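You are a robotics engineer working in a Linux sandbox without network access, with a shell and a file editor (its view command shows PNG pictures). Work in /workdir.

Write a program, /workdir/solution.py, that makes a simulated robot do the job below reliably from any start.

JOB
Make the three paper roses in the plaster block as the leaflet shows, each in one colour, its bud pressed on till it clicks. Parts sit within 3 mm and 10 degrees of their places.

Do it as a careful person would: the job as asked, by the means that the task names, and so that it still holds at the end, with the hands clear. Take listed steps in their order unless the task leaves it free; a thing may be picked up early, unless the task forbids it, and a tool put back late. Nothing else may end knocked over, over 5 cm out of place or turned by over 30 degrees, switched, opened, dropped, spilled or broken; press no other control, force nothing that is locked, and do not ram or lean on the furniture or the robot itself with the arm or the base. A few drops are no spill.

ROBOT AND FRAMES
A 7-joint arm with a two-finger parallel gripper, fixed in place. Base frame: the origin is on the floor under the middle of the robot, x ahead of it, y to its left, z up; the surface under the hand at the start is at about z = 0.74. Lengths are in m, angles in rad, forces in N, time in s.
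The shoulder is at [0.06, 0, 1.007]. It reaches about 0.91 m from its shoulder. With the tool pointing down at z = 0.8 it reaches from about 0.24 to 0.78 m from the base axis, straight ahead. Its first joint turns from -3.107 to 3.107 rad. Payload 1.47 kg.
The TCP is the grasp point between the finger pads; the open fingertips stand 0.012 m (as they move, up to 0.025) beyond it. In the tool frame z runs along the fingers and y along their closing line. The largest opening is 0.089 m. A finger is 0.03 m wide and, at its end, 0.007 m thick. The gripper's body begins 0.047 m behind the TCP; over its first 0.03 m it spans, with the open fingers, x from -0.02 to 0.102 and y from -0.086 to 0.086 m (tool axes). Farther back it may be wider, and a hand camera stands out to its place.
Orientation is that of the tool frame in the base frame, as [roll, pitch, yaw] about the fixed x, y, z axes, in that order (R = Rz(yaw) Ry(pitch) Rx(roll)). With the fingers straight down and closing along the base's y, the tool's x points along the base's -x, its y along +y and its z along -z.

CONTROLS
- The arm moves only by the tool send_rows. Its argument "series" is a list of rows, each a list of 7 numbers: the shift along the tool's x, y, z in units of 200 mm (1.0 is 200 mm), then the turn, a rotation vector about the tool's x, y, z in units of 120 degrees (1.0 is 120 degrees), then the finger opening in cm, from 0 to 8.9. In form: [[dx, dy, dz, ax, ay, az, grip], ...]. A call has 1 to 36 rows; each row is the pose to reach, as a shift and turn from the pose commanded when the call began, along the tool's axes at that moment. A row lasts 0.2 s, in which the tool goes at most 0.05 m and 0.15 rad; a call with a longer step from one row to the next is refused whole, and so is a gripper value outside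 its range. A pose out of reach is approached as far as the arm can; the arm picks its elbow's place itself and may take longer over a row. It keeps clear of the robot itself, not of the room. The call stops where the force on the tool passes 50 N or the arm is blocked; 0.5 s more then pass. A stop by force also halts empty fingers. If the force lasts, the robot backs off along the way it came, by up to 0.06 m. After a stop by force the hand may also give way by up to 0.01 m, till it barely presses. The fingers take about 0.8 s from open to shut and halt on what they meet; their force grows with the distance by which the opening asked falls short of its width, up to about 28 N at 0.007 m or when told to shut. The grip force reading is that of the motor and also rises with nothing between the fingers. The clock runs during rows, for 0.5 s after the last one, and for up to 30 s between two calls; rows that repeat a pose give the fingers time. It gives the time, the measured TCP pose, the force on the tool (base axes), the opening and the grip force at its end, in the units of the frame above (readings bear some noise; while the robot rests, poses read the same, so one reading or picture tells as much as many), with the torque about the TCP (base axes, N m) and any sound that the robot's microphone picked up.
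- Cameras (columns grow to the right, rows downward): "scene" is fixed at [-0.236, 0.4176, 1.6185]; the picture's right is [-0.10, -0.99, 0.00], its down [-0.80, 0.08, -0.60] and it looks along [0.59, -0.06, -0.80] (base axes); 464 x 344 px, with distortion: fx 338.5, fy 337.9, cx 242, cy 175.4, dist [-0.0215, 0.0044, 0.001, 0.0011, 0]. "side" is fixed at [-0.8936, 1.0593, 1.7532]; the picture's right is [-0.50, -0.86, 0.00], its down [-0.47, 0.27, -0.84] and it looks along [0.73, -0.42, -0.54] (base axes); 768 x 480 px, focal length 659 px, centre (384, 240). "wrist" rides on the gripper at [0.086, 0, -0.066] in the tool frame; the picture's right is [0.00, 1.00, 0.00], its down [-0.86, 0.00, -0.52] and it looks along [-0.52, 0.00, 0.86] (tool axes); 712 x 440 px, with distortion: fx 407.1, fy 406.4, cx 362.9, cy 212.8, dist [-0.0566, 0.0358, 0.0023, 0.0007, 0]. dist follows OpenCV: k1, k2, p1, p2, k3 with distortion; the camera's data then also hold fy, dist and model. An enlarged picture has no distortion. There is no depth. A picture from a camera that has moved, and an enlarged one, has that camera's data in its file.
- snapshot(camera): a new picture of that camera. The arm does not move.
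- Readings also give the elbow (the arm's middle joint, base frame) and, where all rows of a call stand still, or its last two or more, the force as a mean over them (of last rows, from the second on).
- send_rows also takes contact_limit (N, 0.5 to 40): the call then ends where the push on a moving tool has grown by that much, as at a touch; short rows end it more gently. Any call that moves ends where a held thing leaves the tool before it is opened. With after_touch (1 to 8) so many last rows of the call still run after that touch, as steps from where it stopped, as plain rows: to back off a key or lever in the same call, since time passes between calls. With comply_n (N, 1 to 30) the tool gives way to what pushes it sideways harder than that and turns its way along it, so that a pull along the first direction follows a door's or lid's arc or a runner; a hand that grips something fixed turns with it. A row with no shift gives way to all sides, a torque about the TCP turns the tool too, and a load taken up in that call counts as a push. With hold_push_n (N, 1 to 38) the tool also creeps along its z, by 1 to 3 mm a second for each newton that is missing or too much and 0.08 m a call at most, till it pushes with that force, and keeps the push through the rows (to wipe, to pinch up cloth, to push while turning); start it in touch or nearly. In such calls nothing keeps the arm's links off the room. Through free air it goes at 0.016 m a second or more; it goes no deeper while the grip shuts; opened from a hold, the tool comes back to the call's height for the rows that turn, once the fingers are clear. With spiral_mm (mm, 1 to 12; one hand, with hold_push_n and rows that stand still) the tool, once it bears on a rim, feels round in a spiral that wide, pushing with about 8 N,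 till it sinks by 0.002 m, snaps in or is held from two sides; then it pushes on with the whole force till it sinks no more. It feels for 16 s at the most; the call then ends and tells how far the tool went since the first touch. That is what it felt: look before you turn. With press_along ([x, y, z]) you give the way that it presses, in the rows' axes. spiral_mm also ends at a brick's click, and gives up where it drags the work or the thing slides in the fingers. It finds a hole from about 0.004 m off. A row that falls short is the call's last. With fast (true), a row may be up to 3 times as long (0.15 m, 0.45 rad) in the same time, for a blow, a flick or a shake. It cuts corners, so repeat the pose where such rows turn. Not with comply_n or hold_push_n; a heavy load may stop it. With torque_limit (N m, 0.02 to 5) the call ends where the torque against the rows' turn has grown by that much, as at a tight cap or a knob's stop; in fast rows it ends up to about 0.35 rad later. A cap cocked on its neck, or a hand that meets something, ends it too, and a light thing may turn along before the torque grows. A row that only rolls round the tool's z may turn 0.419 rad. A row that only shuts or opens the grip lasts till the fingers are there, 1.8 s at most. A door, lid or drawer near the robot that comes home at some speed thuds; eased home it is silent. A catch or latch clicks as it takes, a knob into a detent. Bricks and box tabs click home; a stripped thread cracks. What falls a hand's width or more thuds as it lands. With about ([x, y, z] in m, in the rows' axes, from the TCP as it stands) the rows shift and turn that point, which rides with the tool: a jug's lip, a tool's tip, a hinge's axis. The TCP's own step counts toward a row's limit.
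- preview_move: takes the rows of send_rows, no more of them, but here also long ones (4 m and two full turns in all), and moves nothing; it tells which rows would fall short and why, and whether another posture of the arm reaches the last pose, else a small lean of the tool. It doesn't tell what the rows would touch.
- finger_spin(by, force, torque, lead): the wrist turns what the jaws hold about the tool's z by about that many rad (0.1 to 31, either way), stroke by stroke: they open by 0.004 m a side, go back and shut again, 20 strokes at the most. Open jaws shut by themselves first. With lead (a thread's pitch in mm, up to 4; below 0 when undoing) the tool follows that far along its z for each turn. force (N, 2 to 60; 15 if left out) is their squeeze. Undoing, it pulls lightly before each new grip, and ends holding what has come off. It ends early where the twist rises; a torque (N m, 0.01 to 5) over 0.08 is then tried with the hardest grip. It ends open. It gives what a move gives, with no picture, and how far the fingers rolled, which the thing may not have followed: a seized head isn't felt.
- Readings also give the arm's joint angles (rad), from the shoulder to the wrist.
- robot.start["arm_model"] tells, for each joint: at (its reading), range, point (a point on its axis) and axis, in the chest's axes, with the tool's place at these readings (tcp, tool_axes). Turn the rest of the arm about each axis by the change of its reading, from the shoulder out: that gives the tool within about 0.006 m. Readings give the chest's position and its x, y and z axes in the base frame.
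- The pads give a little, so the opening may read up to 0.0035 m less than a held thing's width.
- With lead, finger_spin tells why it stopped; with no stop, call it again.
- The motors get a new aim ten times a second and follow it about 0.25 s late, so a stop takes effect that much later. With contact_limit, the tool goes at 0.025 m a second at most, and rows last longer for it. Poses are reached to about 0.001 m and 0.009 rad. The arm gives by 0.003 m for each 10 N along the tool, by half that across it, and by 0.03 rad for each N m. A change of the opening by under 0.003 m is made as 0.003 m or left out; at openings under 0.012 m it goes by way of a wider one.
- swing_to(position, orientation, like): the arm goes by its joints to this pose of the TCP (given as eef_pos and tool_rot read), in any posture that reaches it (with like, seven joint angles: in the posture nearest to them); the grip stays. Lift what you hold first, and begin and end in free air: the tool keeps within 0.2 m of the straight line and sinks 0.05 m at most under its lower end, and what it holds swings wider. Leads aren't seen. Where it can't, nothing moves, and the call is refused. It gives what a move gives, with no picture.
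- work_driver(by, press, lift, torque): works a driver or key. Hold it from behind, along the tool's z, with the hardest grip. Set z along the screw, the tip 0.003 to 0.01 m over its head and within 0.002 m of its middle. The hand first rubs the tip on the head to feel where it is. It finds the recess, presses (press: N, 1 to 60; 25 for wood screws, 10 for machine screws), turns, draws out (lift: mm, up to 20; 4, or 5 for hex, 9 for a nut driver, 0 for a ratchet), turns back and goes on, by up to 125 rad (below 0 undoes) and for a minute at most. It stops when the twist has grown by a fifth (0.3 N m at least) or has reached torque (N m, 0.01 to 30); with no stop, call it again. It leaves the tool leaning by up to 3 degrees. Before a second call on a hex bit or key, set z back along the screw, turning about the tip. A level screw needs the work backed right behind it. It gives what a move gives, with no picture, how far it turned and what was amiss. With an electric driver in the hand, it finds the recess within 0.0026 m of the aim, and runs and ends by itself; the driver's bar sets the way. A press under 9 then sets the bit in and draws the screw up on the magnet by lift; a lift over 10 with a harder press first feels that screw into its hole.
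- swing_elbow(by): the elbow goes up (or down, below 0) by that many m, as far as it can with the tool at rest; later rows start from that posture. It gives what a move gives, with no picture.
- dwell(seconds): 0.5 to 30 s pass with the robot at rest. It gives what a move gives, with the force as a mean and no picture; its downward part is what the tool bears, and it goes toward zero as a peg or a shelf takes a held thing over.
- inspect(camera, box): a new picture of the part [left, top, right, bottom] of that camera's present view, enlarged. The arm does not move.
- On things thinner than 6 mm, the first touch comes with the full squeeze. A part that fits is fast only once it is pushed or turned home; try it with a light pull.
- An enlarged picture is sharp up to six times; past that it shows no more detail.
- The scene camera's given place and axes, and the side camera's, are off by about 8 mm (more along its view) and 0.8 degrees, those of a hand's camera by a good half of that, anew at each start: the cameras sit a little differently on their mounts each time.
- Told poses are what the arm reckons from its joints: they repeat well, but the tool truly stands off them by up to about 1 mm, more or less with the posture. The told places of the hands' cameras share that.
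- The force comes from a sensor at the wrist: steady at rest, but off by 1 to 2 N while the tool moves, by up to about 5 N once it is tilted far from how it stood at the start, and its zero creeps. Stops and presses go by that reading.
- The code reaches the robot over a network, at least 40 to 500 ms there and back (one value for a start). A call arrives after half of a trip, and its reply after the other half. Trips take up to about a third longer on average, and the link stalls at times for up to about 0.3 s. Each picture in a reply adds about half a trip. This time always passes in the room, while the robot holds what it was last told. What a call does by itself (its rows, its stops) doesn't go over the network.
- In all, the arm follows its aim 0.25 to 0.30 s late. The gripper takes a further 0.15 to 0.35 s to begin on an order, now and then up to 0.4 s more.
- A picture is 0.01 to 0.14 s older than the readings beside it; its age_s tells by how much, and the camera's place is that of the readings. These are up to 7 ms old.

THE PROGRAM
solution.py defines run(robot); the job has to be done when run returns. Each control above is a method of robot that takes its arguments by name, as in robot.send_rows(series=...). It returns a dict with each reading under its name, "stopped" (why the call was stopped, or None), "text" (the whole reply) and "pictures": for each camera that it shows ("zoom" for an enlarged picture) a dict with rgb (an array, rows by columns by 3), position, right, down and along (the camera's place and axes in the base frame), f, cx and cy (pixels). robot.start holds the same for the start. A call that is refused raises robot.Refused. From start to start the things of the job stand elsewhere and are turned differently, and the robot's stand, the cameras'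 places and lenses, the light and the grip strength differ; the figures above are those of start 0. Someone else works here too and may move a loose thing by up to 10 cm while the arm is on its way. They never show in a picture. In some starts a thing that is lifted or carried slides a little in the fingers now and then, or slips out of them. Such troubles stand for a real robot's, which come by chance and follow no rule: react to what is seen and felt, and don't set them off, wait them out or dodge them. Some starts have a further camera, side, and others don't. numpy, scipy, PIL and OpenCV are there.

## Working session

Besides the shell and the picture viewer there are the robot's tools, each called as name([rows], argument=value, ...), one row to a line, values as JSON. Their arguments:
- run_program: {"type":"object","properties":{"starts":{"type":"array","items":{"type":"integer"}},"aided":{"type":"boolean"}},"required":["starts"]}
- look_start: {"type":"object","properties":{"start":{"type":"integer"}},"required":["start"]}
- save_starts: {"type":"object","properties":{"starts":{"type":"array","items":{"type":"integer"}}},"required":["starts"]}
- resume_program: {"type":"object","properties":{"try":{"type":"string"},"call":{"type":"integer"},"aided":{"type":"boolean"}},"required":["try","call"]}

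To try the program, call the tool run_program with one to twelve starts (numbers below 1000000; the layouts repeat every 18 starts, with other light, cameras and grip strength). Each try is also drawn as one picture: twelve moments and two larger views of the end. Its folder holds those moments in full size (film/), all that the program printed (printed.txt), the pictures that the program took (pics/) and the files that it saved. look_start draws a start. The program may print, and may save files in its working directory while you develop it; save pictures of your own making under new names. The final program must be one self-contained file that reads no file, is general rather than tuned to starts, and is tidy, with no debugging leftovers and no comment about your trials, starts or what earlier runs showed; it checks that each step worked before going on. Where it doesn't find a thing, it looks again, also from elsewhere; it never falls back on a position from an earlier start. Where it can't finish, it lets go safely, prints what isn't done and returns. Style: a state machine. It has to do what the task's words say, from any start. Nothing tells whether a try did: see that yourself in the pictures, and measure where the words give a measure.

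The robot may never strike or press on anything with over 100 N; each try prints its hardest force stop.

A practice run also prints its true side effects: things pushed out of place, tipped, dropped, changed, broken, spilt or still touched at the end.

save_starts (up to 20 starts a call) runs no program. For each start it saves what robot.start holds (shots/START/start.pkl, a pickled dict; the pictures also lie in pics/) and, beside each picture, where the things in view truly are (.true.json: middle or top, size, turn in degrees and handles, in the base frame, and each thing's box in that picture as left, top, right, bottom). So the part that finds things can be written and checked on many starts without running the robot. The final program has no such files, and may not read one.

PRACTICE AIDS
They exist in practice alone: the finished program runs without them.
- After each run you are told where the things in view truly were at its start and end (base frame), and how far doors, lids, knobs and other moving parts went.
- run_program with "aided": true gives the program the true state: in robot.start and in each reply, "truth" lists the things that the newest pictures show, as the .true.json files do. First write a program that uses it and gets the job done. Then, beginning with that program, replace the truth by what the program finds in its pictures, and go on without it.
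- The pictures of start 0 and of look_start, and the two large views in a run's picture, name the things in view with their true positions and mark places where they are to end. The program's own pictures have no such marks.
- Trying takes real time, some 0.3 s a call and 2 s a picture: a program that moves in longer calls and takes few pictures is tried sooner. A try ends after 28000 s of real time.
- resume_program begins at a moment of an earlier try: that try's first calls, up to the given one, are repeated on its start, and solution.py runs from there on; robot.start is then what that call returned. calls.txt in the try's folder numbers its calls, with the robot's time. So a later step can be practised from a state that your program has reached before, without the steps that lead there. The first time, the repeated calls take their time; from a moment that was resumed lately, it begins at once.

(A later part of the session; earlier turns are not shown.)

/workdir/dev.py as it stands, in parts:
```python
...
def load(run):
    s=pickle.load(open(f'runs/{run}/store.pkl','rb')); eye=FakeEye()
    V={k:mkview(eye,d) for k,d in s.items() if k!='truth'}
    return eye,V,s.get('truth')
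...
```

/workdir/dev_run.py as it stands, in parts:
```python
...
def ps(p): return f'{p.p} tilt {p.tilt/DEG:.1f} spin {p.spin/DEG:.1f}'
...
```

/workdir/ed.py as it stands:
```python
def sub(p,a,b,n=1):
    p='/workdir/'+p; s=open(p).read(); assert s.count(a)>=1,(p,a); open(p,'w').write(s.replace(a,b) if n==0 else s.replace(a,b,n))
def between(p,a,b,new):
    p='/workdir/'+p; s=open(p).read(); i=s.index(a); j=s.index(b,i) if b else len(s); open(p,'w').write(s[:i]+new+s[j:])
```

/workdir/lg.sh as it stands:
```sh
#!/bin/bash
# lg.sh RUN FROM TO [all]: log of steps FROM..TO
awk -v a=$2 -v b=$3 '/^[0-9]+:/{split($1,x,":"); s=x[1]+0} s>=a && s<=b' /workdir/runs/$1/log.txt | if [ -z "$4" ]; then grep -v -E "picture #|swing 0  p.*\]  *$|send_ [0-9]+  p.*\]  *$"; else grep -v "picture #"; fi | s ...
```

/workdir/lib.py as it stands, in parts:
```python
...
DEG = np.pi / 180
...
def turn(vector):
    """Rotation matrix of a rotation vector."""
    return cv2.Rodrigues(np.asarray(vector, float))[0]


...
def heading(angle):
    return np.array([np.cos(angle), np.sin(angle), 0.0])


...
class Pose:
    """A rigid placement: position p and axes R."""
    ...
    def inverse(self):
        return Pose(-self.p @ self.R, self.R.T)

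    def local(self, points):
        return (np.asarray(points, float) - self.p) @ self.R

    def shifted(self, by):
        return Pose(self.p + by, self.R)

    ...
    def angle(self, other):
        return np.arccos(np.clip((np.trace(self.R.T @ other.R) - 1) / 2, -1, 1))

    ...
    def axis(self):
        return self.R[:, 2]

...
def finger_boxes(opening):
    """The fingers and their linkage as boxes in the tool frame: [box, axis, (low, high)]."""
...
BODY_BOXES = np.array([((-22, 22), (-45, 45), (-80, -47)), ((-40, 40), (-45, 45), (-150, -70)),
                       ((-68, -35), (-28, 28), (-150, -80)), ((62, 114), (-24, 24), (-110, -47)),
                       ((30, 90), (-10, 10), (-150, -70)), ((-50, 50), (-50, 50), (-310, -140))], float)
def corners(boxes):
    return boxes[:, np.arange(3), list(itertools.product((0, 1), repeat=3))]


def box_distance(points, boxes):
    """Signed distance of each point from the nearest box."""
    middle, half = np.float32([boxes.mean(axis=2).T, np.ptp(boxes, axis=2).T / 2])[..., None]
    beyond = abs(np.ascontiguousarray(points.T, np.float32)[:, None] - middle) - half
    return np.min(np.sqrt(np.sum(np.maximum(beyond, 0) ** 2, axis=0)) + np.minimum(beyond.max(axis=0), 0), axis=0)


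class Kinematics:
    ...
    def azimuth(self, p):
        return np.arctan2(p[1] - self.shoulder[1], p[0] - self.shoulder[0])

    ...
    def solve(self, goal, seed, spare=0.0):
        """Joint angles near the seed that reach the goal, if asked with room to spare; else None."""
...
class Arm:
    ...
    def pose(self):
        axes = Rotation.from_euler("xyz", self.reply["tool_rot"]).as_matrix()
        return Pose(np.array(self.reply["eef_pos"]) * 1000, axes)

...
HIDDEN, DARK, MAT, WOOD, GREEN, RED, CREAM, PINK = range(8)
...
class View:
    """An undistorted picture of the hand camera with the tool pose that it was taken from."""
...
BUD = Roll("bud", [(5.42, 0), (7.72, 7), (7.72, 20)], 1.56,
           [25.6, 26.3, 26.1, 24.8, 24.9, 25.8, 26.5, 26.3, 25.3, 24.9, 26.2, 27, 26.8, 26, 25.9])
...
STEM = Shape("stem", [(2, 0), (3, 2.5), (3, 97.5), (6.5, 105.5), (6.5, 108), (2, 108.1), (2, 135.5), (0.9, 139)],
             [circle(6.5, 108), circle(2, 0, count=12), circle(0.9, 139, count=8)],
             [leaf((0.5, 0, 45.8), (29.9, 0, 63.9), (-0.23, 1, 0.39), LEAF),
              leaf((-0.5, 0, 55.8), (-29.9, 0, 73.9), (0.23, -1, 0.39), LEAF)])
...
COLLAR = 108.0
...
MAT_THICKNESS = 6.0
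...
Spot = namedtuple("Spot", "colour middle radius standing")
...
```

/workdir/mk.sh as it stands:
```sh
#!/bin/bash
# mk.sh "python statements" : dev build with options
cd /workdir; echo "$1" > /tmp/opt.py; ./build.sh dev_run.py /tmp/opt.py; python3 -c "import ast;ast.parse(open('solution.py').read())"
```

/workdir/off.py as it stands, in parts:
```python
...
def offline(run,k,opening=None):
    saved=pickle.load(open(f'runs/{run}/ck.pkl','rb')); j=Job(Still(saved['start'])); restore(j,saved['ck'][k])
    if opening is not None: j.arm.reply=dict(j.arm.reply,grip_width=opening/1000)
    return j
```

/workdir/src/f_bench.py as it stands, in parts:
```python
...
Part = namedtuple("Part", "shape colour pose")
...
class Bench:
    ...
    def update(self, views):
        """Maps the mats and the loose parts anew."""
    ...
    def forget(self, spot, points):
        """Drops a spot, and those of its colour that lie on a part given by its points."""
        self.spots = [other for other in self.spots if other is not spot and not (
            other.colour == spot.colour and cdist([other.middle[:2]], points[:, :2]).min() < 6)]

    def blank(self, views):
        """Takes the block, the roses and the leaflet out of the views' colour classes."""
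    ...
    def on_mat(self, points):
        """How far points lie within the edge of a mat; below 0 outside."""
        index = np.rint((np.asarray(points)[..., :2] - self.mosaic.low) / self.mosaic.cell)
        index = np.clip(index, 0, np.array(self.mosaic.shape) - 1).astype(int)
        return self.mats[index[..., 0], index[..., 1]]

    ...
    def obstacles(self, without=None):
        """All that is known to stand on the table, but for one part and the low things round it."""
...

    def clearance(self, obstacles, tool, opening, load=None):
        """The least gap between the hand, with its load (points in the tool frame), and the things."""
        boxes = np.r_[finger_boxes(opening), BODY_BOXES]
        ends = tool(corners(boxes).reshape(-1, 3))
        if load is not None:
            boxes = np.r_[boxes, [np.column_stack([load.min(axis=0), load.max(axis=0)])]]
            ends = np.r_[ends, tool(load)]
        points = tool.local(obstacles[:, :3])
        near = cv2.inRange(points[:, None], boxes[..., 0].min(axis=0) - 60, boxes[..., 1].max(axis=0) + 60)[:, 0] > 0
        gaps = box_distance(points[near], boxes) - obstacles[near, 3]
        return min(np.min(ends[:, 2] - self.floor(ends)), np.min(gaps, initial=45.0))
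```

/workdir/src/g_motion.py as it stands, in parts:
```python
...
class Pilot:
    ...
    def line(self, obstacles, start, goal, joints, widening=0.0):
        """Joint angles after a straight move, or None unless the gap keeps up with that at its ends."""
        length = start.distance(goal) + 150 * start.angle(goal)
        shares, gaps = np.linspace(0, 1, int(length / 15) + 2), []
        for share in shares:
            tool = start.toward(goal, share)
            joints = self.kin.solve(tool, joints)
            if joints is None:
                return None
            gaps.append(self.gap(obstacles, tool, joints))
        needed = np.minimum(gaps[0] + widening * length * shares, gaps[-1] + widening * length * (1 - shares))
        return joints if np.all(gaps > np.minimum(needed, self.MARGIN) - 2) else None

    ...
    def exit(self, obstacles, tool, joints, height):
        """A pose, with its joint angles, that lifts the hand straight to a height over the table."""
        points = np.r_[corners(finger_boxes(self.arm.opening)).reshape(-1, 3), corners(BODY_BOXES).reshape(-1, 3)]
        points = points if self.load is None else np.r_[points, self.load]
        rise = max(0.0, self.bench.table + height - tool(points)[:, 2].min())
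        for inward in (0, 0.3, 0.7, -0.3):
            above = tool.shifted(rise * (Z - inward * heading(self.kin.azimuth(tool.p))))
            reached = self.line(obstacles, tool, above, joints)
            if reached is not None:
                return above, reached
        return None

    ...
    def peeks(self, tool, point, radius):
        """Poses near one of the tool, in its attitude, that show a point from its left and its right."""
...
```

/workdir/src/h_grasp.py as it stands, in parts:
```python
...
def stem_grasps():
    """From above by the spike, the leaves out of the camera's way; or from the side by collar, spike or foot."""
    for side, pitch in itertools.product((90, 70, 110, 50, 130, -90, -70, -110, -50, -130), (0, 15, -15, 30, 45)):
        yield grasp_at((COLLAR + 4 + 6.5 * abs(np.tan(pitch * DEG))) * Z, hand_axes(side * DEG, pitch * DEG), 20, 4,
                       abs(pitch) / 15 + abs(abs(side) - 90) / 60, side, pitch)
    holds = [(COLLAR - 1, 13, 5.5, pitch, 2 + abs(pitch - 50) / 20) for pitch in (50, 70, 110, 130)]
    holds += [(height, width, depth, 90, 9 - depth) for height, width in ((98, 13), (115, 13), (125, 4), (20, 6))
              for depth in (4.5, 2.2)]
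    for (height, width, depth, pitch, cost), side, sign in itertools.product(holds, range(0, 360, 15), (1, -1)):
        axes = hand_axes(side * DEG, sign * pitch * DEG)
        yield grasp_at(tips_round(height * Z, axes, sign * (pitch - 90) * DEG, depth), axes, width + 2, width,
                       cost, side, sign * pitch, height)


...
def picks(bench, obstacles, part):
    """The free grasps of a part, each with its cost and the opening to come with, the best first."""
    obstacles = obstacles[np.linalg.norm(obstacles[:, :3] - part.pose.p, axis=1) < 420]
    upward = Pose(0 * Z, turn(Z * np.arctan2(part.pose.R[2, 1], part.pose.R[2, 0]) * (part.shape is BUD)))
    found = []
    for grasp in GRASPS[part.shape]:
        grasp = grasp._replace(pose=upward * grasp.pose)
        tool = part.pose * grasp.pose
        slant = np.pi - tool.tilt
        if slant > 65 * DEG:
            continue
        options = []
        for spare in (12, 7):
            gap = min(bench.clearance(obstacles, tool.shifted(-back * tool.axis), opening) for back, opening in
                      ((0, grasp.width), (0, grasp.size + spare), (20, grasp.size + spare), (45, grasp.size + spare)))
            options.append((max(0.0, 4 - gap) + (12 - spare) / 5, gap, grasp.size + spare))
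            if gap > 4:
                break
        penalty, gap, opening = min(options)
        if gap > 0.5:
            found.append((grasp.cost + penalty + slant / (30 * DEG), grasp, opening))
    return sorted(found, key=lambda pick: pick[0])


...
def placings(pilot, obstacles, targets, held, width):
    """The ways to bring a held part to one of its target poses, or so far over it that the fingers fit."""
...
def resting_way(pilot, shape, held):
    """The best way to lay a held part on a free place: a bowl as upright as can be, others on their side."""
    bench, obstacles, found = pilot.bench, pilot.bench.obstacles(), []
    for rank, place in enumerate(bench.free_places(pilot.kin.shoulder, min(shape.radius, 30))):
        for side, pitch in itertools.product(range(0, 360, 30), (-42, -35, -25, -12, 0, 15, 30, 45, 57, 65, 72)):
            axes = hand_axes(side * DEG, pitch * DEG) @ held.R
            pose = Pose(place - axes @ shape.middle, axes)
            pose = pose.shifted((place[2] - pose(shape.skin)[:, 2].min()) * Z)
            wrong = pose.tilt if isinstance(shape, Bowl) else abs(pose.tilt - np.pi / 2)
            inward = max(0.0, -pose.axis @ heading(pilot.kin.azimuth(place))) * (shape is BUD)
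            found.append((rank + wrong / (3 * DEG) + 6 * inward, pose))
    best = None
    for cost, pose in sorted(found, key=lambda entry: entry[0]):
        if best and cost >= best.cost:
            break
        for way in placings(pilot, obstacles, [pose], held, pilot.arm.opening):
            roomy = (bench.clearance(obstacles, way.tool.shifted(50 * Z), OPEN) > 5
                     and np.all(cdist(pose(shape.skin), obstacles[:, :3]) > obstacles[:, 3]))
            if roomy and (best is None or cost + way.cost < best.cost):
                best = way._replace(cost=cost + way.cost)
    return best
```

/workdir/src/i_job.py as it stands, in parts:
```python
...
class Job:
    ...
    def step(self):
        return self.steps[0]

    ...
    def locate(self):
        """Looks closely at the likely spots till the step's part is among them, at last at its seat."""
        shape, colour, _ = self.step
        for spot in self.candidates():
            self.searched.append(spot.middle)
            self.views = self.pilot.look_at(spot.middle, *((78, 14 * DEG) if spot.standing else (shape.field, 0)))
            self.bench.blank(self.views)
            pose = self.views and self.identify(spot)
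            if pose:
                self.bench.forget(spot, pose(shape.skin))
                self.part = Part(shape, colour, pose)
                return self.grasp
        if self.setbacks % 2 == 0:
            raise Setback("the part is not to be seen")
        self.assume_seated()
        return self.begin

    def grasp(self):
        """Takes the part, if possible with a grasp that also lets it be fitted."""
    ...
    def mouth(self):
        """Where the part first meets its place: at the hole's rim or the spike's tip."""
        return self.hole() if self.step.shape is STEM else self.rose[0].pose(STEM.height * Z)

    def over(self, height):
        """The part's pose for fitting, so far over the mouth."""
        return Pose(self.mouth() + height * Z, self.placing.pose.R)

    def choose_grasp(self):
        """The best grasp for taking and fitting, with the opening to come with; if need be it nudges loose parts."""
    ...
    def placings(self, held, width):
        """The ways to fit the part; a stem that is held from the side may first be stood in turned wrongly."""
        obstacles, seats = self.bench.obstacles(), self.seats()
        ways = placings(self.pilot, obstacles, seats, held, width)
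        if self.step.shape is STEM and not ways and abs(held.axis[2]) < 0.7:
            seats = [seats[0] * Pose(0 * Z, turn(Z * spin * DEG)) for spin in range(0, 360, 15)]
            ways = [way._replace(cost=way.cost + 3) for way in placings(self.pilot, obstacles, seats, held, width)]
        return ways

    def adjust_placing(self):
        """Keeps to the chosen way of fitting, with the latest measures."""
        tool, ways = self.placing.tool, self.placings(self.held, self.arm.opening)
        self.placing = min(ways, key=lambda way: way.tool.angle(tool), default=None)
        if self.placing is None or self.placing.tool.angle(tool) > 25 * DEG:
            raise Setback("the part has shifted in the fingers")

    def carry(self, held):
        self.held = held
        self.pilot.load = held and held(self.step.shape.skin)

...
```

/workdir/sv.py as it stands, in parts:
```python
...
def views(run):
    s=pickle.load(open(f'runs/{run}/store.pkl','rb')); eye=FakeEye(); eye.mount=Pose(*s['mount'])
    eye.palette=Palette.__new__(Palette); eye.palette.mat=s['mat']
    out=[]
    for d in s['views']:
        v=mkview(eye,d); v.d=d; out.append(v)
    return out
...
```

run_program(starts=[8,14,15,16,17])

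```text
start 8: the program ran to its end; ended at 903 s after 550 calls; force stops 0; side effects: none; picture: runs/029_start8/film.png
truly, at the start (base frame, m): plaster block middle [0.491, -0.032, 0.765], turned -7.0 degrees; rose stem middle [0.531, 0.372, 0.815], turned -92.0 degrees; green calyx middle [0.433, 0.285, 0.763], turned -92.0 degrees; red large petal ring middle [0.469, 0.156, 0.755], turned -1.0 degrees; red medium petal ring middle [0.612, -0.467, 0.753], turned 95.0 degrees; red small petal ring middle [0.571, 0.145, 0.756], turned 105.0 degrees; rose stem middle [0.524, 0.192, 0.815], turned -92.0 degrees; green calyx middle [0.335, 0.199, 0.763], turned -92.0 degrees; cream large petal ring middle [0.528, 0.282, 0.767], turned -92.0 degrees; cream medium petal ring middle [0.482, -0.444, 0.756], turned -155.0 degrees; cream small petal ring middle [0.588, -0.306, 0.756], turned 52.0 degrees; rose stem middle [0.539, -0.282, 0.815], turned -87.0 degrees; green calyx middle [0.548, -0.462, 0.763], turned -87.0 degrees; pink large petal ring middle [0.337, -0.345, 0.755], turned 149.0 degrees; pink medium petal ring middle [0.361, 0.295, 0.756], turned 174.0 degrees; pink small petal ring middle [0.347, -0.504, 0.756], turned -21.0 degrees
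truly, at the end (base frame, m): plaster block middle [0.491, -0.032, 0.765], turned -7.0 degrees; rose stem middle [0.412, -0.022, 0.824], turned -6.0 degrees; green calyx middle [0.433, 0.285, 0.763], turned -92.0 degrees; red large petal ring middle [0.469, 0.156, 0.755], turned -1.0 degrees; red medium petal ring middle [0.613, -0.469, 0.752], turned 97.0 degrees; red small petal ring middle [0.582, 0.132, 0.752], turned 125.0 degrees; rose stem middle [0.571, -0.042, 0.825], turned -9.0 degrees; green calyx middle [0.334, 0.199, 0.763], turned -92.0 degrees; cream large petal ring middle [0.527, 0.282, 0.767], turned -92.0 degrees; cream medium petal ring middle [0.481, -0.446, 0.756], turned -155.0 degrees; cream small petal ring middle [0.587, -0.308, 0.756], turned 52.0 degrees; rose stem middle [0.491, -0.032, 0.824], turned -7.0 degrees; green calyx middle [0.547, -0.465, 0.763], turned -87.0 degrees; pink large petal ring middle [0.336, -0.348, 0.755], turned 149.0 degrees; pink medium petal ring middle [0.361, 0.295, 0.756], turned 174.0 degrees; pink small petal ring middle [0.346, -0.507, 0.756], turned -21.0 degrees
SETBACK 0:align stem call 64: INJECTED drop at [ 480 -163  925]
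SETBACK 2:align stem call 252: INJECTED drop at [543  91 863]
SETBACK 2:set_down stem call 481: no grasp lets the part be fitted
END left 18 calls 549 pictures 175 t 903 real 1189 cpu 159

start 14: the program ran to its end; ended at 934 s after 602 calls; force stops 0; side effects: none; picture: runs/029_start14/film.png
truly, at the start (base frame, m): plaster block middle [0.434, -0.057, 0.765], turned 4.0 degrees; rose stem middle [0.513, 0.322, 0.815], turned -104.0 degrees; green calyx middle [0.399, 0.258, 0.763], turned -104.0 degrees; red large petal ring middle [0.403, 0.151, 0.755], turned -17.0 degrees; red medium petal ring middle [0.536, -0.246, 0.756], turned -92.0 degrees; red small petal ring middle [0.373, 0.374, 0.756], turned -141.0 degrees; rose stem middle [0.469, 0.147, 0.815], turned -104.0 degrees; green calyx middle [0.285, 0.193, 0.763], turned -104.0 degrees; cream large petal ring middle [0.491, 0.235, 0.767], turned -104.0 degrees; cream medium petal ring middle [0.294, -0.366, 0.756], turned 105.0 degrees; cream small petal ring middle [0.388, -0.269, 0.756], turned 141.0 degrees; rose stem middle [0.493, -0.25, 0.815], turned -90.0 degrees; green calyx middle [0.493, -0.43, 0.763], turned -90.0 degrees; pink large petal ring middle [0.4, -0.444, 0.756], turned 30.0 degrees; pink medium petal ring middle [0.252, 0.319, 0.753], turned -36.0 degrees; pink small petal ring middle [0.265, -0.44, 0.756], turned -149.0 degrees
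truly, at the end (base frame, m): plaster block middle [0.434, -0.057, 0.765], turned 4.0 degrees; rose stem middle [0.433, -0.056, 0.824], turned -176.0 degrees; green calyx middle [0.399, 0.258, 0.763], turned -104.0 degrees; red large petal ring middle [0.403, 0.151, 0.755], turned -17.0 degrees; red medium petal ring middle [0.536, -0.246, 0.756], turned -92.0 degrees; red small petal ring middle [0.373, 0.374, 0.756], turned -141.0 degrees; rose stem middle [0.457, 0.3, 0.754], turned -120.0 degrees; green calyx middle [0.285, 0.193, 0.763], turned -104.0 degrees; cream large petal ring middle [0.491, 0.235, 0.767], turned -104.0 degrees; cream medium petal ring middle [0.294, -0.366, 0.756], turned 105.0 degrees; cream small petal ring middle [0.388, -0.269, 0.756], turned 141.0 degrees; rose stem middle [0.515, -0.052, 0.825], turned -175.0 degrees; green calyx middle [0.493, -0.43, 0.763], turned -90.0 degrees; pink large petal ring middle [0.4, -0.444, 0.756], turned 30.0 degrees; pink medium petal ring middle [0.252, 0.319, 0.753], turned -36.0 degrees; pink small petal ring middle [0.265, -0.44, 0.756], turned -149.0 degrees
SETBACK 1:align stem call 99: INJECTED drop at [457  71 949]
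SETBACK 1:grasp stem call 144: there is no free way
SETBACK 2:set_down stem call 431: no grasp lets the part be fitted
SETBACK 2:set_down stem call 487: no grasp lets the part be fitted
SETBACK 2:grasp stem call 535: the part is not in the fingers as it should be
SETBACK 2:set_down stem call 545: no grasp lets the part be fitted
SETBACK 2:set_down stem call 601: no grasp lets the part be fitted
GAVE UP stem 2
END left 12 calls 602 pictures 197 t 934 real 1244 cpu 189

start 15: the program ran to its end; ended at 186 s after 106 calls; force stops 0; side effects: none; picture: runs/029_start15/film.png
truly, at the start (base frame, m): plaster block middle [0.354, 0.404, 0.765], turned 172.0 degrees; rose stem middle [0.069, 0.733, 0.815], turned -31.0 degrees; green calyx middle [0.096, 0.605, 0.763], turned -31.0 degrees; red large petal ring middle [0.025, 0.535, 0.756], turned -173.0 degrees; red medium petal ring middle [0.474, 0.118, 0.756], turned 36.0 degrees; red small petal ring middle [-0.027, 0.69, 0.752], turned -164.0 degrees; rose stem middle [0.223, 0.639, 0.815], turned -31.0 degrees; green calyx middle [0.124, 0.477, 0.763], turned -31.0 degrees; cream large petal ring middle [0.146, 0.686, 0.767], turned -31.0 degrees; cream medium petal ring middle [0.595, 0.143, 0.756], turned 35.0 degrees; cream small petal ring middle [0.393, 0.152, 0.756], turned 47.0 degrees; rose stem middle [0.523, 0.306, 0.815], turned -34.0 degrees; green calyx middle [0.673, 0.207, 0.763], turned -34.0 degrees; pink large petal ring middle [0.596, 0.227, 0.755], turned -36.0 degrees; pink medium petal ring middle [-0.075, 0.612, 0.752], turned 132.0 degrees; pink small petal ring middle [0.577, 0.009, 0.756], turned -12.0 degrees
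truly, at the end (base frame, m): plaster block middle [0.354, 0.404, 0.765], turned 172.0 degrees; rose stem middle [0.069, 0.733, 0.815], turned -31.0 degrees; green calyx middle [0.096, 0.605, 0.763], turned -31.0 degrees; red large petal ring middle [0.025, 0.535, 0.756], turned -173.0 degrees; red medium petal ring middle [0.474, 0.118, 0.756], turned 36.0 degrees; red small petal ring middle [-0.027, 0.69, 0.752], turned -164.0 degrees; rose stem middle [0.301, 0.52, 0.748], turned 77.0 degrees; green calyx middle [0.124, 0.477, 0.763], turned -31.0 degrees; cream large petal ring middle [0.146, 0.686, 0.767], turned -31.0 degrees; cream medium petal ring middle [0.595, 0.143, 0.756], turned 35.0 degrees; cream small petal ring middle [0.393, 0.152, 0.756], turned 47.0 degrees; rose stem middle [0.276, 0.415, 0.824], turned -8.0 degrees; green calyx middle [0.673, 0.207, 0.763], turned -34.0 degrees; pink large petal ring middle [0.595, 0.227, 0.755], turned -36.0 degrees; pink medium petal ring middle [-0.075, 0.612, 0.752], turned 132.0 degrees; pink small petal ring middle [0.577, 0.009, 0.756], turned -12.0 degrees
SETBACK 1:align stem call 95: INJECTED drop at [256 574 925]
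SETBACK 1:survey stem call 97: there is no free way
SETBACK 1:survey stem call 98: there is no free way
SETBACK 1:survey stem call 99: there is no free way
SETBACK 1:survey stem call 100: there is no free way
GAVE UP stem 1
SETBACK 2:locate stem call 101: there is no free way
SETBACK 2:survey stem call 102: there is no free way
SETBACK 2:survey stem call 103: there is no free way
SETBACK 2:survey stem call 104: there is no free way
SETBACK 2:survey stem call 105: there is no free way
GAVE UP stem 2
END left 6 calls 106 pictures 35 t 186 real 240 cpu 31

start 16: the program ran to its end; ended at 137 s after 80 calls; force stops 0; side effects: none; picture: runs/029_start16/film.png
truly, at the start (base frame, m): plaster block middle [0.467, 0.263, 0.765], turned 68.0 degrees; rose stem middle [0.206, 0.619, 0.815], turned -41.0 degrees; green calyx middle [0.212, 0.488, 0.763], turned -41.0 degrees; red large petal ring middle [0.335, 0.434, 0.755], turned 138.0 degrees; red medium petal ring middle [0.667, -0.045, 0.756], turned -3.0 degrees; red small petal ring middle [0.218, 0.665, 0.756], turned -131.0 degrees; rose stem middle [0.343, 0.502, 0.815], turned -41.0 degrees; green calyx middle [0.218, 0.358, 0.763], turned -41.0 degrees; cream large petal ring middle [0.274, 0.56, 0.767], turned -41.0 degrees; cream medium petal ring middle [0.579, -0.063, 0.756], turned 118.0 degrees; cream small petal ring middle [0.685, 0.074, 0.756], turned 31.0 degrees; rose stem middle [0.684, 0.186, 0.815], turned -54.0 degrees; green calyx middle [0.79, 0.04, 0.763], turned -54.0 degrees; pink large petal ring middle [0.575, 0.129, 0.755], turned 71.0 degrees; pink medium petal ring middle [0.173, 0.441, 0.756], turned -138.0 degrees; pink small petal ring middle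 [0.534, -0.013, 0.756], turned -80.0 degrees
truly, at the end (base frame, m): plaster block middle [0.467, 0.263, 0.765], turned 68.0 degrees; rose stem middle [0.206, 0.619, 0.815], turned -41.0 degrees; green calyx middle [0.212, 0.488, 0.763], turned -41.0 degrees; red large petal ring middle [0.335, 0.434, 0.755], turned 138.0 degrees; red medium petal ring middle [0.667, -0.045, 0.756], turned -3.0 degrees; red small petal ring middle [0.218, 0.665, 0.756], turned -131.0 degrees; rose stem middle [0.343, 0.502, 0.815], turned -41.0 degrees; green calyx middle [0.218, 0.358, 0.763], turned -41.0 degrees; cream large petal ring middle [0.274, 0.56, 0.767], turned -41.0 degrees; cream medium petal ring middle [0.579, -0.063, 0.756], turned 118.0 degrees; cream small petal ring middle [0.685, 0.074, 0.756], turned 31.0 degrees; rose stem middle [0.714, 0.146, 0.754], turned -162.0 degrees; green calyx middle [0.79, 0.04, 0.763], turned -54.0 degrees; pink large petal ring middle [0.575, 0.129, 0.755], turned 71.0 degrees; pink medium petal ring middle [0.173, 0.441, 0.756], turned -138.0 degrees; pink small petal ring middle [0.534, -0.013, 0.756], turned -80.0 degrees
SETBACK 0:align stem call 64: INJECTED drop at [638 223 869]
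SETBACK 0:survey stem call 66: there is no free way
SETBACK 0:survey stem call 67: there is no free way
SETBACK 0:survey stem call 68: there is no free way
SETBACK 0:survey stem call 69: there is no free way
GAVE UP stem 0
SETBACK 1:locate stem call 70: there is no free way
SETBACK 1:survey stem call 71: there is no free way
SETBACK 1:survey stem call 72: there is no free way
SETBACK 1:survey stem call 73: there is no free way
SETBACK 1:survey stem call 74: there is no free way
GAVE UP stem 1
SETBACK 2:locate stem call 75: there is no free way
SETBACK 2:survey stem call 76: there is no free way
SETBACK 2:survey stem call 77: there is no free way
SETBACK 2:survey stem call 78: there is no free way
SETBACK 2:survey stem call 79: there is no free way
GAVE UP stem 2
END left 0 calls 80 pictures 26 t 137 real 182 cpu 30

start 17: the program ran to its end; ended at 671 s after 390 calls; force stops 0; side effects: none; picture: runs/029_start17/film.png
truly, at the start (base frame, m): plaster block middle [0.497, 0.092, 0.765], turned 32.0 degrees; rose stem middle [0.529, 0.506, 0.815], turned -92.0 degrees; green calyx middle [0.432, 0.419, 0.763], turned -92.0 degrees; red large petal ring middle [0.361, 0.543, 0.755], turned -131.0 degrees; red medium petal ring middle [0.597, -0.252, 0.751], turned 73.0 degrees; red small petal ring middle [0.373, 0.402, 0.756], turned -51.0 degrees; rose stem middle [0.524, 0.326, 0.815], turned -92.0 degrees; green calyx middle [0.335, 0.332, 0.763], turned -92.0 degrees; cream large petal ring middle [0.5, 0.419, 0.756], turned -171.0 degrees; cream medium petal ring middle [0.277, -0.255, 0.753], turned 100.0 degrees; cream small petal ring middle [0.334, -0.008, 0.751], turned 172.0 degrees; rose stem middle [0.532, -0.07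, 0.815], turned -91.0 degrees; green calyx middle [0.531, -0.25, 0.763], turned -91.0 degrees; pink large petal ring middle [0.464, -0.082, 0.755], turned -158.0 degrees; pink medium petal ring middle [0.473, 0.538, 0.756], turned 49.0 degrees; pink small petal ring middle [0.322, -0.103, 0.756], turned -103.0 degrees
truly, at the end (base frame, m): plaster block middle [0.497, 0.092, 0.765], turned 32.0 degrees; rose stem middle [0.565, 0.134, 0.824], turned -148.0 degrees; green calyx middle [0.432, 0.419, 0.763], turned -92.0 degrees; red large petal ring middle [0.361, 0.543, 0.755], turned -131.0 degrees; red medium petal ring middle [0.597, -0.252, 0.751], turned 73.0 degrees; red small petal ring middle [0.373, 0.402, 0.756], turned -51.0 degrees; rose stem middle [0.496, 0.092, 0.824], turned -148.0 degrees; green calyx middle [0.335, 0.332, 0.763], turned -92.0 degrees; cream large petal ring middle [0.5, 0.419, 0.756], turned -171.0 degrees; cream medium petal ring middle [0.277, -0.255, 0.753], turned 100.0 degrees; cream small petal ring middle [0.334, -0.008, 0.751], turned 172.0 degrees; rose stem middle [0.503, 0.017, 0.749], turned -29.0 degrees; green calyx middle [0.531, -0.25, 0.763], turned -91.0 degrees; pink large petal ring middle [0.464, -0.082, 0.755], turned -158.0 degrees; pink medium petal ring middle [0.473, 0.538, 0.756], turned 49.0 degrees; pink small petal ring middle [0.322, -0.103, 0.756], turned -103.0 degrees
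SETBACK 0:align stem call 62: INJECTED drop at [556  82 928]
SETBACK 1:grasp stem call 134: the fingers can't get at the part
SETBACK 2:grasp stem call 203: the fingers can't get at the part
SETBACK 2:grasp stem call 242: the fingers can't get at the part
SETBACK 2:grasp stem call 280: the fingers can't get at the part
SETBACK 2:grasp stem call 335: the fingers can't get at the part
SETBACK 2:grasp stem call 389: the fingers can't get at the part
GAVE UP stem 2
END left 12 calls 390 pictures 158 t 671 real 860 cpu 177
```

```bash
cd /workdir; ./lg.sh 029_start16 0 0 all | tail -22 | head -12 | cut -c1-200; echo;  ./lg.sh 029_start14 1 2 | grep -E "choose_grasp|SETBACK|set_down|held|REFUSED" | cut -c1-170 | head -36; echo; ./lg.sh 029_start8 2 2 | grep -E "choose_grasp|SETBACK|set_down|bring" | cut -c1-170 | head -30
```

```text
 63 send_ 2 p [664.2 185.2 999.6] w 30.0/0 F [-0.1 0.4 0.4] ['heard: thud']
 64 send_ 2 p [664.2 185.2 999.6] w 0.0/23 F [-0.1 0.4 0.2] 
SETBACK 0:align stem call 64: INJECTED drop at [638 223 869]
0:recover stem 0 call 64 t 118 real 161
 65 send_ 2 p [ 664.1 185.3 1000.8] w 0.0/23 F [-0.2 0.4 0.4] 
 66 send_ 6 p [ 663.3 184.9 1040. ] w 0.0/23 F [-0.5 0.2 0.4] 
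0:survey stem 0 call 66 t 122 real 165
SETBACK 0:survey stem call 66: there is no free way
0:recover stem 0 call 66 t 122 real 165
 67 send_ 6 p [ 662.1 184.2 1040.5] w 0.0/23 F [-0.2 0.3 0.3] 
0:survey stem 0 call 67 t 123 real 166
SETBACK 0:survey stem call 67: there is no free way

 choose_grasp (0.1s) cost 0.0 open 32 in part: [ 0. 0. 136.79] tilt 180.0 spin 90.0 tool [470.15 146.93 883.56] tilt 179.9 spin 26.3
 held stem #[34] sup 0.90 det 0.89 n 203 [471.36 146.62 801.58] tilt 0.4 spin -104.3 moved [ 1.04 0.06 -1.09] 0.2deg
 measure_held (0.0s) held [ -1.58 0.13 137.62] axis [ 0.01 -0. -1. ]
SETBACK 1:align stem call 99: INJECTED drop at [457 71 949]
 choose_grasp (0.4s) cost 4.5 open 27 in part: [-5.36 20.01 98. ] tilt 90.0 spin 105.0 tool [392.57 6.88 793.79] tilt 137.2 spin 178.2
SETBACK 1:grasp stem call 144: there is no free way
 choose_grasp (0.4s) cost 6.8 open 27 in part: [ 0. 23.02 98. ] tilt 90.0 spin -90.0 tool [396.84 6.73 798.15] tilt 148.7 spin -31.4
 held stem #[74] sup 0.81 det 0.65 n 238 [447.78 71.94 796.73] tilt 67.5 spin -8.9 moved [-0.06 -0.12 -0.13] 0.3deg
 measure_held (0.0s) held [97.99 -0.06 23.11] axis [-1. 0. -0.]
1:set_down stem 1 call 199 t 298 real 413
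 choose_grasp (0.6s) cost 6.8 open 18 in part: [ 0. 22.59 125. ] tilt 90.0 spin -90.0 tool [ 386.06 -378.81 773.51] tilt 175.8 spin 66.1
 held stem #[95] sup 0.84 det 0.66 n 155 [ 511.69 -380.88 813.3 ] tilt 93.1 spin -87.7 moved [ 0.22 -0.07 0.69] 1.3deg
 measure_held (0.0s) held [125.46 -0.08 21.08] axis [-1. 0. 0.01]
1:set_down stem 1 call 255 t 385 real 534
 choose_grasp (0.1s) cost 0.0 open 32 in part: [ 0. 0. 136.79] tilt 180.0 spin 90.0 tool [514.24 321.38 883.48] tilt 179.9 spin -78.6
 held stem #[114] sup 0.90 det 0.89 n 199 [514.81 321.57 801.81] tilt 0.2 spin -104.3 moved [ 0.45 -0.24 -0.91] 0.6deg
 measure_held (0.0s) held [ -1.52 0.16 137.19] axis [ 0. -0. -1.]
 held stem #[117] sup 0.88 det 0.89 n 198 [433.97 -58.21 809.75] tilt 0.3 spin -176.0 moved [-0.01 -0.01 -0.16] 0.2deg
 measure_held (0.0s) held [ -1.82 -0.02 137.35] axis [ 0.01 -0. -1. ]
 choose_grasp (0.4s) cost 3.0 open 27 in part: [ 0. 23.33 106.19] tilt 110.0 spin -90.0 tool [ 412.99 -323.96 780.75] tilt 164.0 spin 168.7
 held stem #[123] sup 0.84 det 0.67 n 242 [ 503.92 -275.04 804.83] tilt 85.5 spin -55.0 moved [ 0.21 -0.39 0.47] 1.1deg
 measure_held (0.0s) held [91.47 1. 57.13] axis [-0.94 -0.01 -0.33]
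2:set_down stem 2 call 340 t 508 real 685
 choose_grasp (0.5s) cost 6.8 open 27 in part: [ 0. 23.02 98. ] tilt 90.0 spin -90.0 tool [ 468.73 -366.97 775.1 ] tilt 176.3 spin -49.4
 held stem #[127] sup 0.87 det 0.71 n 240 [ 381.94 -414.08 813.52] tilt 92.5 spin 119.1 moved [-0.03 0.1 0.55] 2.4deg
 measure_held (0.0s) held [97.69 0.03 22.29] axis [-1. -0. -0.01]
2:set_down stem 2 call 366 t 554 real 739
 choose_grasp (0.4s) cost 6.8 open 27 in part: [ 0. 23.02 115. ] tilt 90.0 spin -90.0 tool [ 443.1 -335.43 774.32] tilt 177.1 spin 30.5
 held stem #[131] sup 0.89 det 0.71 n 213 [ 441.33 -451.09 812.99] tilt 92.6 spin 179.8 moved [-0.14 -0.21 0.83] 1.2deg
 measure_held (0.0s) held [115.05 0.86 22.07] axis [-1. -0.01 0. ]
2:set_down stem 2 call 385 t 588 real 784
 choose_grasp (0.5s) cost 4.5 open 27 in part: [ 0. 20.72 98. ] tilt 90.0 spin 90.0 tool [ 442.95 -352.49 773.13] tilt 177.1 spin -151.8
 held stem #[135] sup 0.86 det 0.62 n 205 [ 441.81 -452.37 812.57] tilt 92.5 spin -179.7 moved [ 0.03 -0.66 -0.46] 0.8deg
 measure_held (0.0s) held [-98.87 0.84 20.91] axis [ 1. -0.01 0. ]
2:set_down stem 2 call 404 t 623 real 827
 choose_grasp (0.4s) cost 6.8 open 27 in part: [ 0. 23.02 98. ] tilt 90.0 spin 90.0 tool [ 469.23 -367.03 774.97] tilt 176.3 spin 133.5

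 choose_grasp (0.1s) cost 0.0 open 32 in part: [ 0. 0. 136.79] tilt 180.0 spin -90.0 tool [519.97 196.6 883.14] tilt 177.0 spin 78.4
SETBACK 2:align stem call 252: INJECTED drop at [543 91 863]
 choose_grasp (0.4s) cost 4.5 open 22 in part: [ -5.36 -20.01 115. ] tilt 90.0 spin 75.0 tool [548.84 229.17 772.29] tilt 178.9 spin 40.6
2:set_down stem 2 call 301 t 495 real 646
 choose_grasp (0.5s) cost 6.8 open 27 in part: [ -0. -23.02 115. ] tilt 90.0 spin 90.0 tool [ 486.73 -379.43 773.34] tilt 176.3 spin -169.4
2:set_down stem 2 call 357 t 587 real 760
 choose_grasp (0.4s) cost 2.0 open 27 in part: [ -0. -23.46 112.71] tilt 130.0 spin 90.0 tool [ 430.7 -304.96 781.23] tilt 144.2 spin 55.4
2:set_down stem 2 call 415 t 684 real 889
 choose_grasp (0.5s) cost 6.8 open 27 in part: [ -0. -23.02 98. ] tilt 90.0 spin 90.0 tool [ 456.9 -316.17 774.56] tilt 174.3 spin 30.6
2:set_down stem 2 call 473 t 774 real 1013
SETBACK 2:set_down stem call 481: no grasp lets the part be fitted
 choose_grasp (0.4s) cost 2.0 open 27 in part: [ -0. -23.46 112.71] tilt 130.0 spin 90.0 tool [351.56 376.19 776.21] tilt 138.4 spin 142.5
 bring (0.0s) err [ 0.21 0.18 -0.37] part err [ 0.04 0.45 -0.32] at [570.2 -40.79 809.59] seat [570.15 -41.24 754.91] cost 0.4 x [-0.07 -0.63 -0.77] z [ 0.1 0.77 -0.63]
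 bring (0.0s) err [ 0.11 0.44 -0.31] part err [ 0.17 0.41 -0.31] at [570.33 -40.82 792.6 ] seat [570.15 -41.24 754.91] cost 0.4 x [-0.07 -0.63 -0.78] z [ 0.09 0.77 -0.63]
```

```bash
cd /workdir; python3 - <<'E'
from ed import *
between('src/f_bench.py','    def clearance(self',None,'''    def gaps(self, obstacles, tool, opening, load=None):
        """The gaps from the hand, with its load (points in the tool frame), to the floor and to the things."""
        boxes = np.r_[finger_boxes(opening), BODY_BOXES]
        ends = tool(corners(boxes).reshape(-1, 3))
        if load is not None:
            boxes = np.r_[boxes, [np.column_stack([load.min(axis=0), load.max(axis=0)])]]
            ends = np.r_[ends, tool(load)]
        points = tool.local(obstacles[:, :3])
        near = cv2.inRange(points[:, None], boxes[..., 0].min(axis=0) - 60, boxes[..., 1].max(axis=0) + 60)[:, 0] > 0
        gaps = box_distance(points[near], boxes) - obstacles[near, 3]
        return np.min(ends[:, 2] - self.floor(ends)), np.min(gaps, initial=45.0)

    def clearance(self, obstacles, tool, opening, load=None):
        return min(self.gaps(obstacles, tool, opening, load))

    def settled(self, shape, pose):
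        """A pose lifted as far as it would sink into the floor."""
        skin = pose(shape.skin)
        floor = self.table + MAT_THICKNESS * (self.on_mat(skin) > 4)
        return pose.shifted(max(0.0, np.max(floor - skin[:, 2])) * Z)
''')
between('src/h_grasp.py','        options = []','    return sorted(found, key=lambda pick','''        options = []
        for opening in grasp.size + np.array([12, 7]):
            floor, gap = np.min([bench.gaps(obstacles, tool.shifted(-back * tool.axis), width) for back, width in
                                 ((0, grasp.width), (0, opening), (20, opening), (45, opening))], axis=0)
            if floor > 0.2 and gap > 0.5:
                options.append((max(0.0, 4 - gap) + max(0.0, 1 - floor / 4) + (opening < grasp.size + 10), opening))
                if gap > 4:
                    break
        if options:
            found.append((grasp.cost + min(options)[0] + slant / (30 * DEG), grasp, min(options)[1]))
''')
sub('src/h_grasp.py','''    holds = [(COLLAR - 1, 13, 5.5, pitch, 2 + abs(pitch - 50) / 20) for pitch in (50, 70, 110, 130)]
    holds += [(height, width, depth, 90, 9 - depth) for''','''    holds = [(COLLAR - 1, 13, 5.5, pitch, 10) for pitch in (50, 70, 110, 130)]
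    holds += [(height, width, depth, 90, 13 - depth) for''')
sub('src/h_grasp.py','''                       cost, side, sign''','''                       2 if sign * pitch == -50 else cost, side, sign''')
sub('src/h_grasp.py','''or from the side by collar, spike or foot."""''','''or from the side by collar, spike or foot.

    From the side, only a slanting grasp of the collar lets the camera see the hole; the others serve to move it.
    """''')
sub('src/h_grasp.py','''            inward = max(0.0, -pose.axis @ heading(pilot.kin.azimuth(place))) * (shape is BUD)
            found.append((rank + wrong / (3 * DEG) + 6 * inward, pose))''','''            awkward = max(0.0, pose.axis @ heading(pilot.kin.azimuth(place)) * {STEM: 1, BUD: -1}.get(shape, 0))
            found.append((rank + wrong / (3 * DEG) + 6 * awkward, pose))''')
sub('src/i_job.py','''        if self.step.shape is STEM and not ways and abs(held.axis[2]) < 0.7:
            seats = [seats[0] * Pose(0 * Z, turn(Z * spin * DEG)) for spin in range(0, 360, 15)]
            ways = [way''','''        if self.step.shape is STEM and self.part.pose.tilt > 30 * DEG:
            seats = [seats[0] * Pose(0 * Z, turn(Z * spin * DEG)) for spin in range(15, 360, 15)]
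            ways += [way''')
sub('src/i_job.py','self.part = Part(shape, colour, pose)\n                return self.grasp','self.part = Part(shape, colour, self.bench.settled(shape, pose))\n                return self.grasp')
sub('src/g_motion.py','''            joints = self.kin.solve(tool, joints)
''','''            joints = self.kin.solve(tool, joints) if share else joints
''')
sub('src/g_motion.py','''        for inward in (0, 0.3, 0.7, -0.3):''','''        if rise == 0:
            return tool, joints
        for inward in (0, 0.3, 0.7, -0.3):''')
sub('src/i_job.py','''        self.placing = min(ways, key=lambda way: way.tool.angle(tool), default=None)''','''        self.placing = min(ways, key=lambda way: way.tool.angle(tool), default=None)''')
E
cat > t_g.py <<'E'
from off import *
import sv,time,lib
for run in sys.argv[1:]:
    V=sv.views(run); j=offline(run,min(2,max(pickle.load(open(f'runs/{run}/ck.pkl','rb'))['ck'])),13)
    eye=j.eye
    def mk(v):
        w=View.__new__(View); w.__dict__.update({k:x for k,x in v.__dict__.items() if k not in('classes','covered')}); w.tool=Pose(v.tool.p,v.tool.R); w.eye=eye; w.masks={}; return w
    V=[mk(v) for v in V]
    I=[i for i,v in enumerate(V) if 'locate' in v.d['state'] and any(f[3]>.6 and abs(f[2][2,2])<.8 for f in v.d['fits'])][::2]
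    for i in I[:5]:
        f=[f for f in V[i].d['fits'] if f[3]>.6][-1]; j.views=V[i:i+2]; j.bench.blank(j.views)
        j.part=Part(STEM,GREEN,j.bench.settled(STEM,Pose(f[1],f[2]))); j.bench.forget(Spot(GREEN,0,0,0),j.part.pose(STEM.skin)); t=time.time()
        try:
            g,o=j.choose_grasp(); j.carry(g.pose.inverse()); pk=[]
            for j.placing in j.placings(j.held,g.width)[:8]: pk.append(len(j.pilot.peeks(j.over(0)*j.held.inverse(),j.mouth(),7)))
            j.carry(None)
            print(run,ps(j.part.pose),g.family,g.cost,o,pk,round(time.time()-t,1))
        except Setback as e: print(run,e)
E
python3 t_g.py 029_start8 029_start14 029_start17 028_start8 028_start15
```

```text
029_start8 [ 437.11 -181.16  752.98] tilt 90.3 spin 4.6 (90, -90, 125) 10.8 18 [0, 0, 0, 0, 0, 0, 0] 0.7
029_start8 [ 474.39 -373.91  758.54] tilt 92.9 spin -116.9 (90, -90, 98) 8.5 22 [0, 0, 0, 0, 0, 0, 0] 0.6
029_start8 [ 379.78 -398.46  750.03] tilt 85.4 spin 157.0 (75, -50, 107.0) 2 27 [1, 1, 2, 1, 2, 1, 2, 0] 0.6
029_start8 [ 378.22 -397.26  749.94] tilt 85.2 spin 156.5 (75, -50, 107.0) 2 27 [1, 1, 2, 1, 2, 1, 2, 0] 0.6
029_start8 [613.38 134.35 750.77] tilt 89.2 spin 48.4 (255, -50, 107.0) 2 22 [1, 1, 1, 2, 2, 1, 2, 0] 0.7
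029_start14 [447.35  72.33 741.83] tilt 67.7 spin -9.0 (285, 90, 98) 8.5 27 [0, 0, 0, 0, 0, 0] 0.6
029_start14 [447.44  72.44 741.83] tilt 67.6 spin -9.0 (285, 90, 98) 8.5 27 [0, 0, 0, 0, 0, 0] 0.7
029_start14 [ 511.85 -380.27  757.94] tilt 92.3 spin -86.5 (90, -50, 107.0) 2 22 [2, 2, 2, 2, 2, 2, 1, 1] 0.6
029_start14 [ 503.74 -273.69  749.69] tilt 84.9 spin -53.9 (90, -50, 107.0) 2 27 [2, 2, 2, 2, 2, 2, 1, 1] 0.6
029_start14 [ 382.05 -414.85  758.35] tilt 92.8 spin 121.8 (90, -90, 98) 8.5 27 [0, 0, 0, 0, 0, 0, 0, 0] 0.7
029_start17 the fingers can't get at the part
029_start17 the fingers can't get at the part
029_start17 the fingers can't get at the part
029_start17 the fingers can't get at the part
029_start17 the fingers can't get at the part
028_start8 [638.3  -80.29 752.56] tilt 92.8 spin -64.1 (90, -50, 107.0) 2 27 [2, 1, 1, 2, 1, 2, 1, 1] 0.7
028_start8 [637.1  -74.53 753.28] tilt 93.4 spin -60.9 (90, -50, 107.0) 2 27 [2, 1, 1, 2, 1, 2, 1, 1] 0.7
028_start8 [637.2  -75.24 752.57] tilt 92.9 spin -61.4 (90, -50, 107.0) 2 27 [2, 1, 1, 2, 1, 2, 1, 1] 0.7
028_start8 [637.92 -74.87 752.54] tilt 92.8 spin -60.6 (90, -50, 107.0) 2 27 [2, 1, 1, 2, 1, 2, 1, 1] 0.7
028_start8 [638.43 -73.3  752.48] tilt 92.8 spin -59.6 (90, -50, 107.0) 2 27 [2, 1, 1, 2, 1, 2, 1, 1] 0.7
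028_start15 [422.59 362.71 751.1 ] tilt 93.0 spin -69.6 (90, -50, 107.0) 2 22 [2, 1, 2, 2, 2, 2, 0, 2] 0.8
028_start15 [426.63 358.11 751.25] tilt 93.0 spin -71.9 (90, -50, 107.0) 2 22 [2, 1, 2, 2, 2, 2, 0, 2] 0.8
028_start15 [428.6  358.21 750.8 ] tilt 92.7 spin -72.1 (90, -90, 125) 10.8 18 [0, 0, 0, 0, 0] 0.6
028_start15 [431.58 355.51 750.85] tilt 92.7 spin -73.6 (90, -90, 125) 10.8 13 [0, 0, 0, 0, 0] 0.6
028_start15 [444.15 314.17 751.07] tilt 92.7 spin 72.9 (240, -90, 20) 10.8 20 [] 0.5
```

```bash
cd /workdir; python3 - <<'E'
from ed import *
sub('src/h_grasp.py','''    upward = Pose(0 * Z, turn(Z * np.arctan2(part.pose.R[2, 1], part.pose.R[2, 0]) * (part.shape is BUD)))
''','''    lying = part.shape in (STEM, BUD) and part.pose.tilt > 30 * DEG
    upward = Pose(0 * Z, turn(Z * np.arctan2(part.pose.R[2, 1], part.pose.R[2, 0]) * lying))
''')
E
python3 t_g.py 029_start8 029_start14 028_start15 | cut -c1-120; ./mk.sh "TRIES=8"
```

```text
029_start8 [ 437.11 -181.16  752.98] tilt 90.3 spin 4.6 (0, -90, 20) 8.5 20 [] 0.4
029_start8 [ 474.39 -373.91  758.54] tilt 92.9 spin -116.9 (0, -70, 107.0) 10 27 [0, 0, 0, 0, 0, 0, 0, 0] 1.3
029_start8 [ 379.78 -398.46  750.03] tilt 85.4 spin 157.0 (345, -50, 107.0) 2 27 [1, 1, 2, 1, 2, 1, 0, 1] 0.6
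029_start8 [ 378.22 -397.26  749.94] tilt 85.2 spin 156.5 (345, -50, 107.0) 2 27 [1, 1, 1, 2, 1, 2, 0, 1] 0.6
029_start8 [613.38 134.35 750.77] tilt 89.2 spin 48.4 (0, -50, 107.0) 2 22 [1, 1, 1, 2, 2, 1, 2, 1] 0.6
029_start14 [447.35  72.33 741.83] tilt 67.7 spin -9.0 (30, -90, 98) 8.5 27 [0, 0, 0, 0, 0, 0, 0, 0] 0.8
029_start14 [447.44  72.44 741.83] tilt 67.6 spin -9.0 (30, -90, 98) 8.5 27 [0, 0, 0, 0, 0, 0, 0, 0] 0.8
029_start14 [ 511.85 -380.27  757.94] tilt 92.3 spin -86.5 (0, -50, 107.0) 2 22 [1, 1, 2, 2, 2, 1, 1, 1] 0.6
029_start14 [ 503.74 -273.69  749.69] tilt 84.9 spin -53.9 (0, -50, 107.0) 2 27 [1, 1, 2, 2, 2, 1, 1, 1] 0.5
029_start14 [ 382.05 -414.85  758.35] tilt 92.8 spin 121.8 (0, -90, 98) 8.5 27 [0, 0, 0, 0, 0, 0, 0, 0] 0.6
028_start15 [422.59 362.71 751.1 ] tilt 93.0 spin -69.6 (0, -50, 107.0) 2 22 [2, 1, 2, 2, 2, 2, 0, 2] 0.7
028_start15 [426.63 358.11 751.25] tilt 93.0 spin -71.9 (0, -50, 107.0) 2 22 [2, 1, 2, 2, 2, 2, 0, 2] 0.7
028_start15 [428.6  358.21 750.8 ] tilt 92.7 spin -72.1 (0, -90, 125) 10.8 18 [0, 0, 0, 0, 0] 0.6
028_start15 [431.58 355.51 750.85] tilt 92.7 spin -73.6 (0, -90, 125) 10.8 13 [0, 0, 0, 0, 0] 0.6
028_start15 [444.15 314.17 751.07] tilt 92.7 spin 72.9 (150, 90, 20) 10.8 15 [] 0.5
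```

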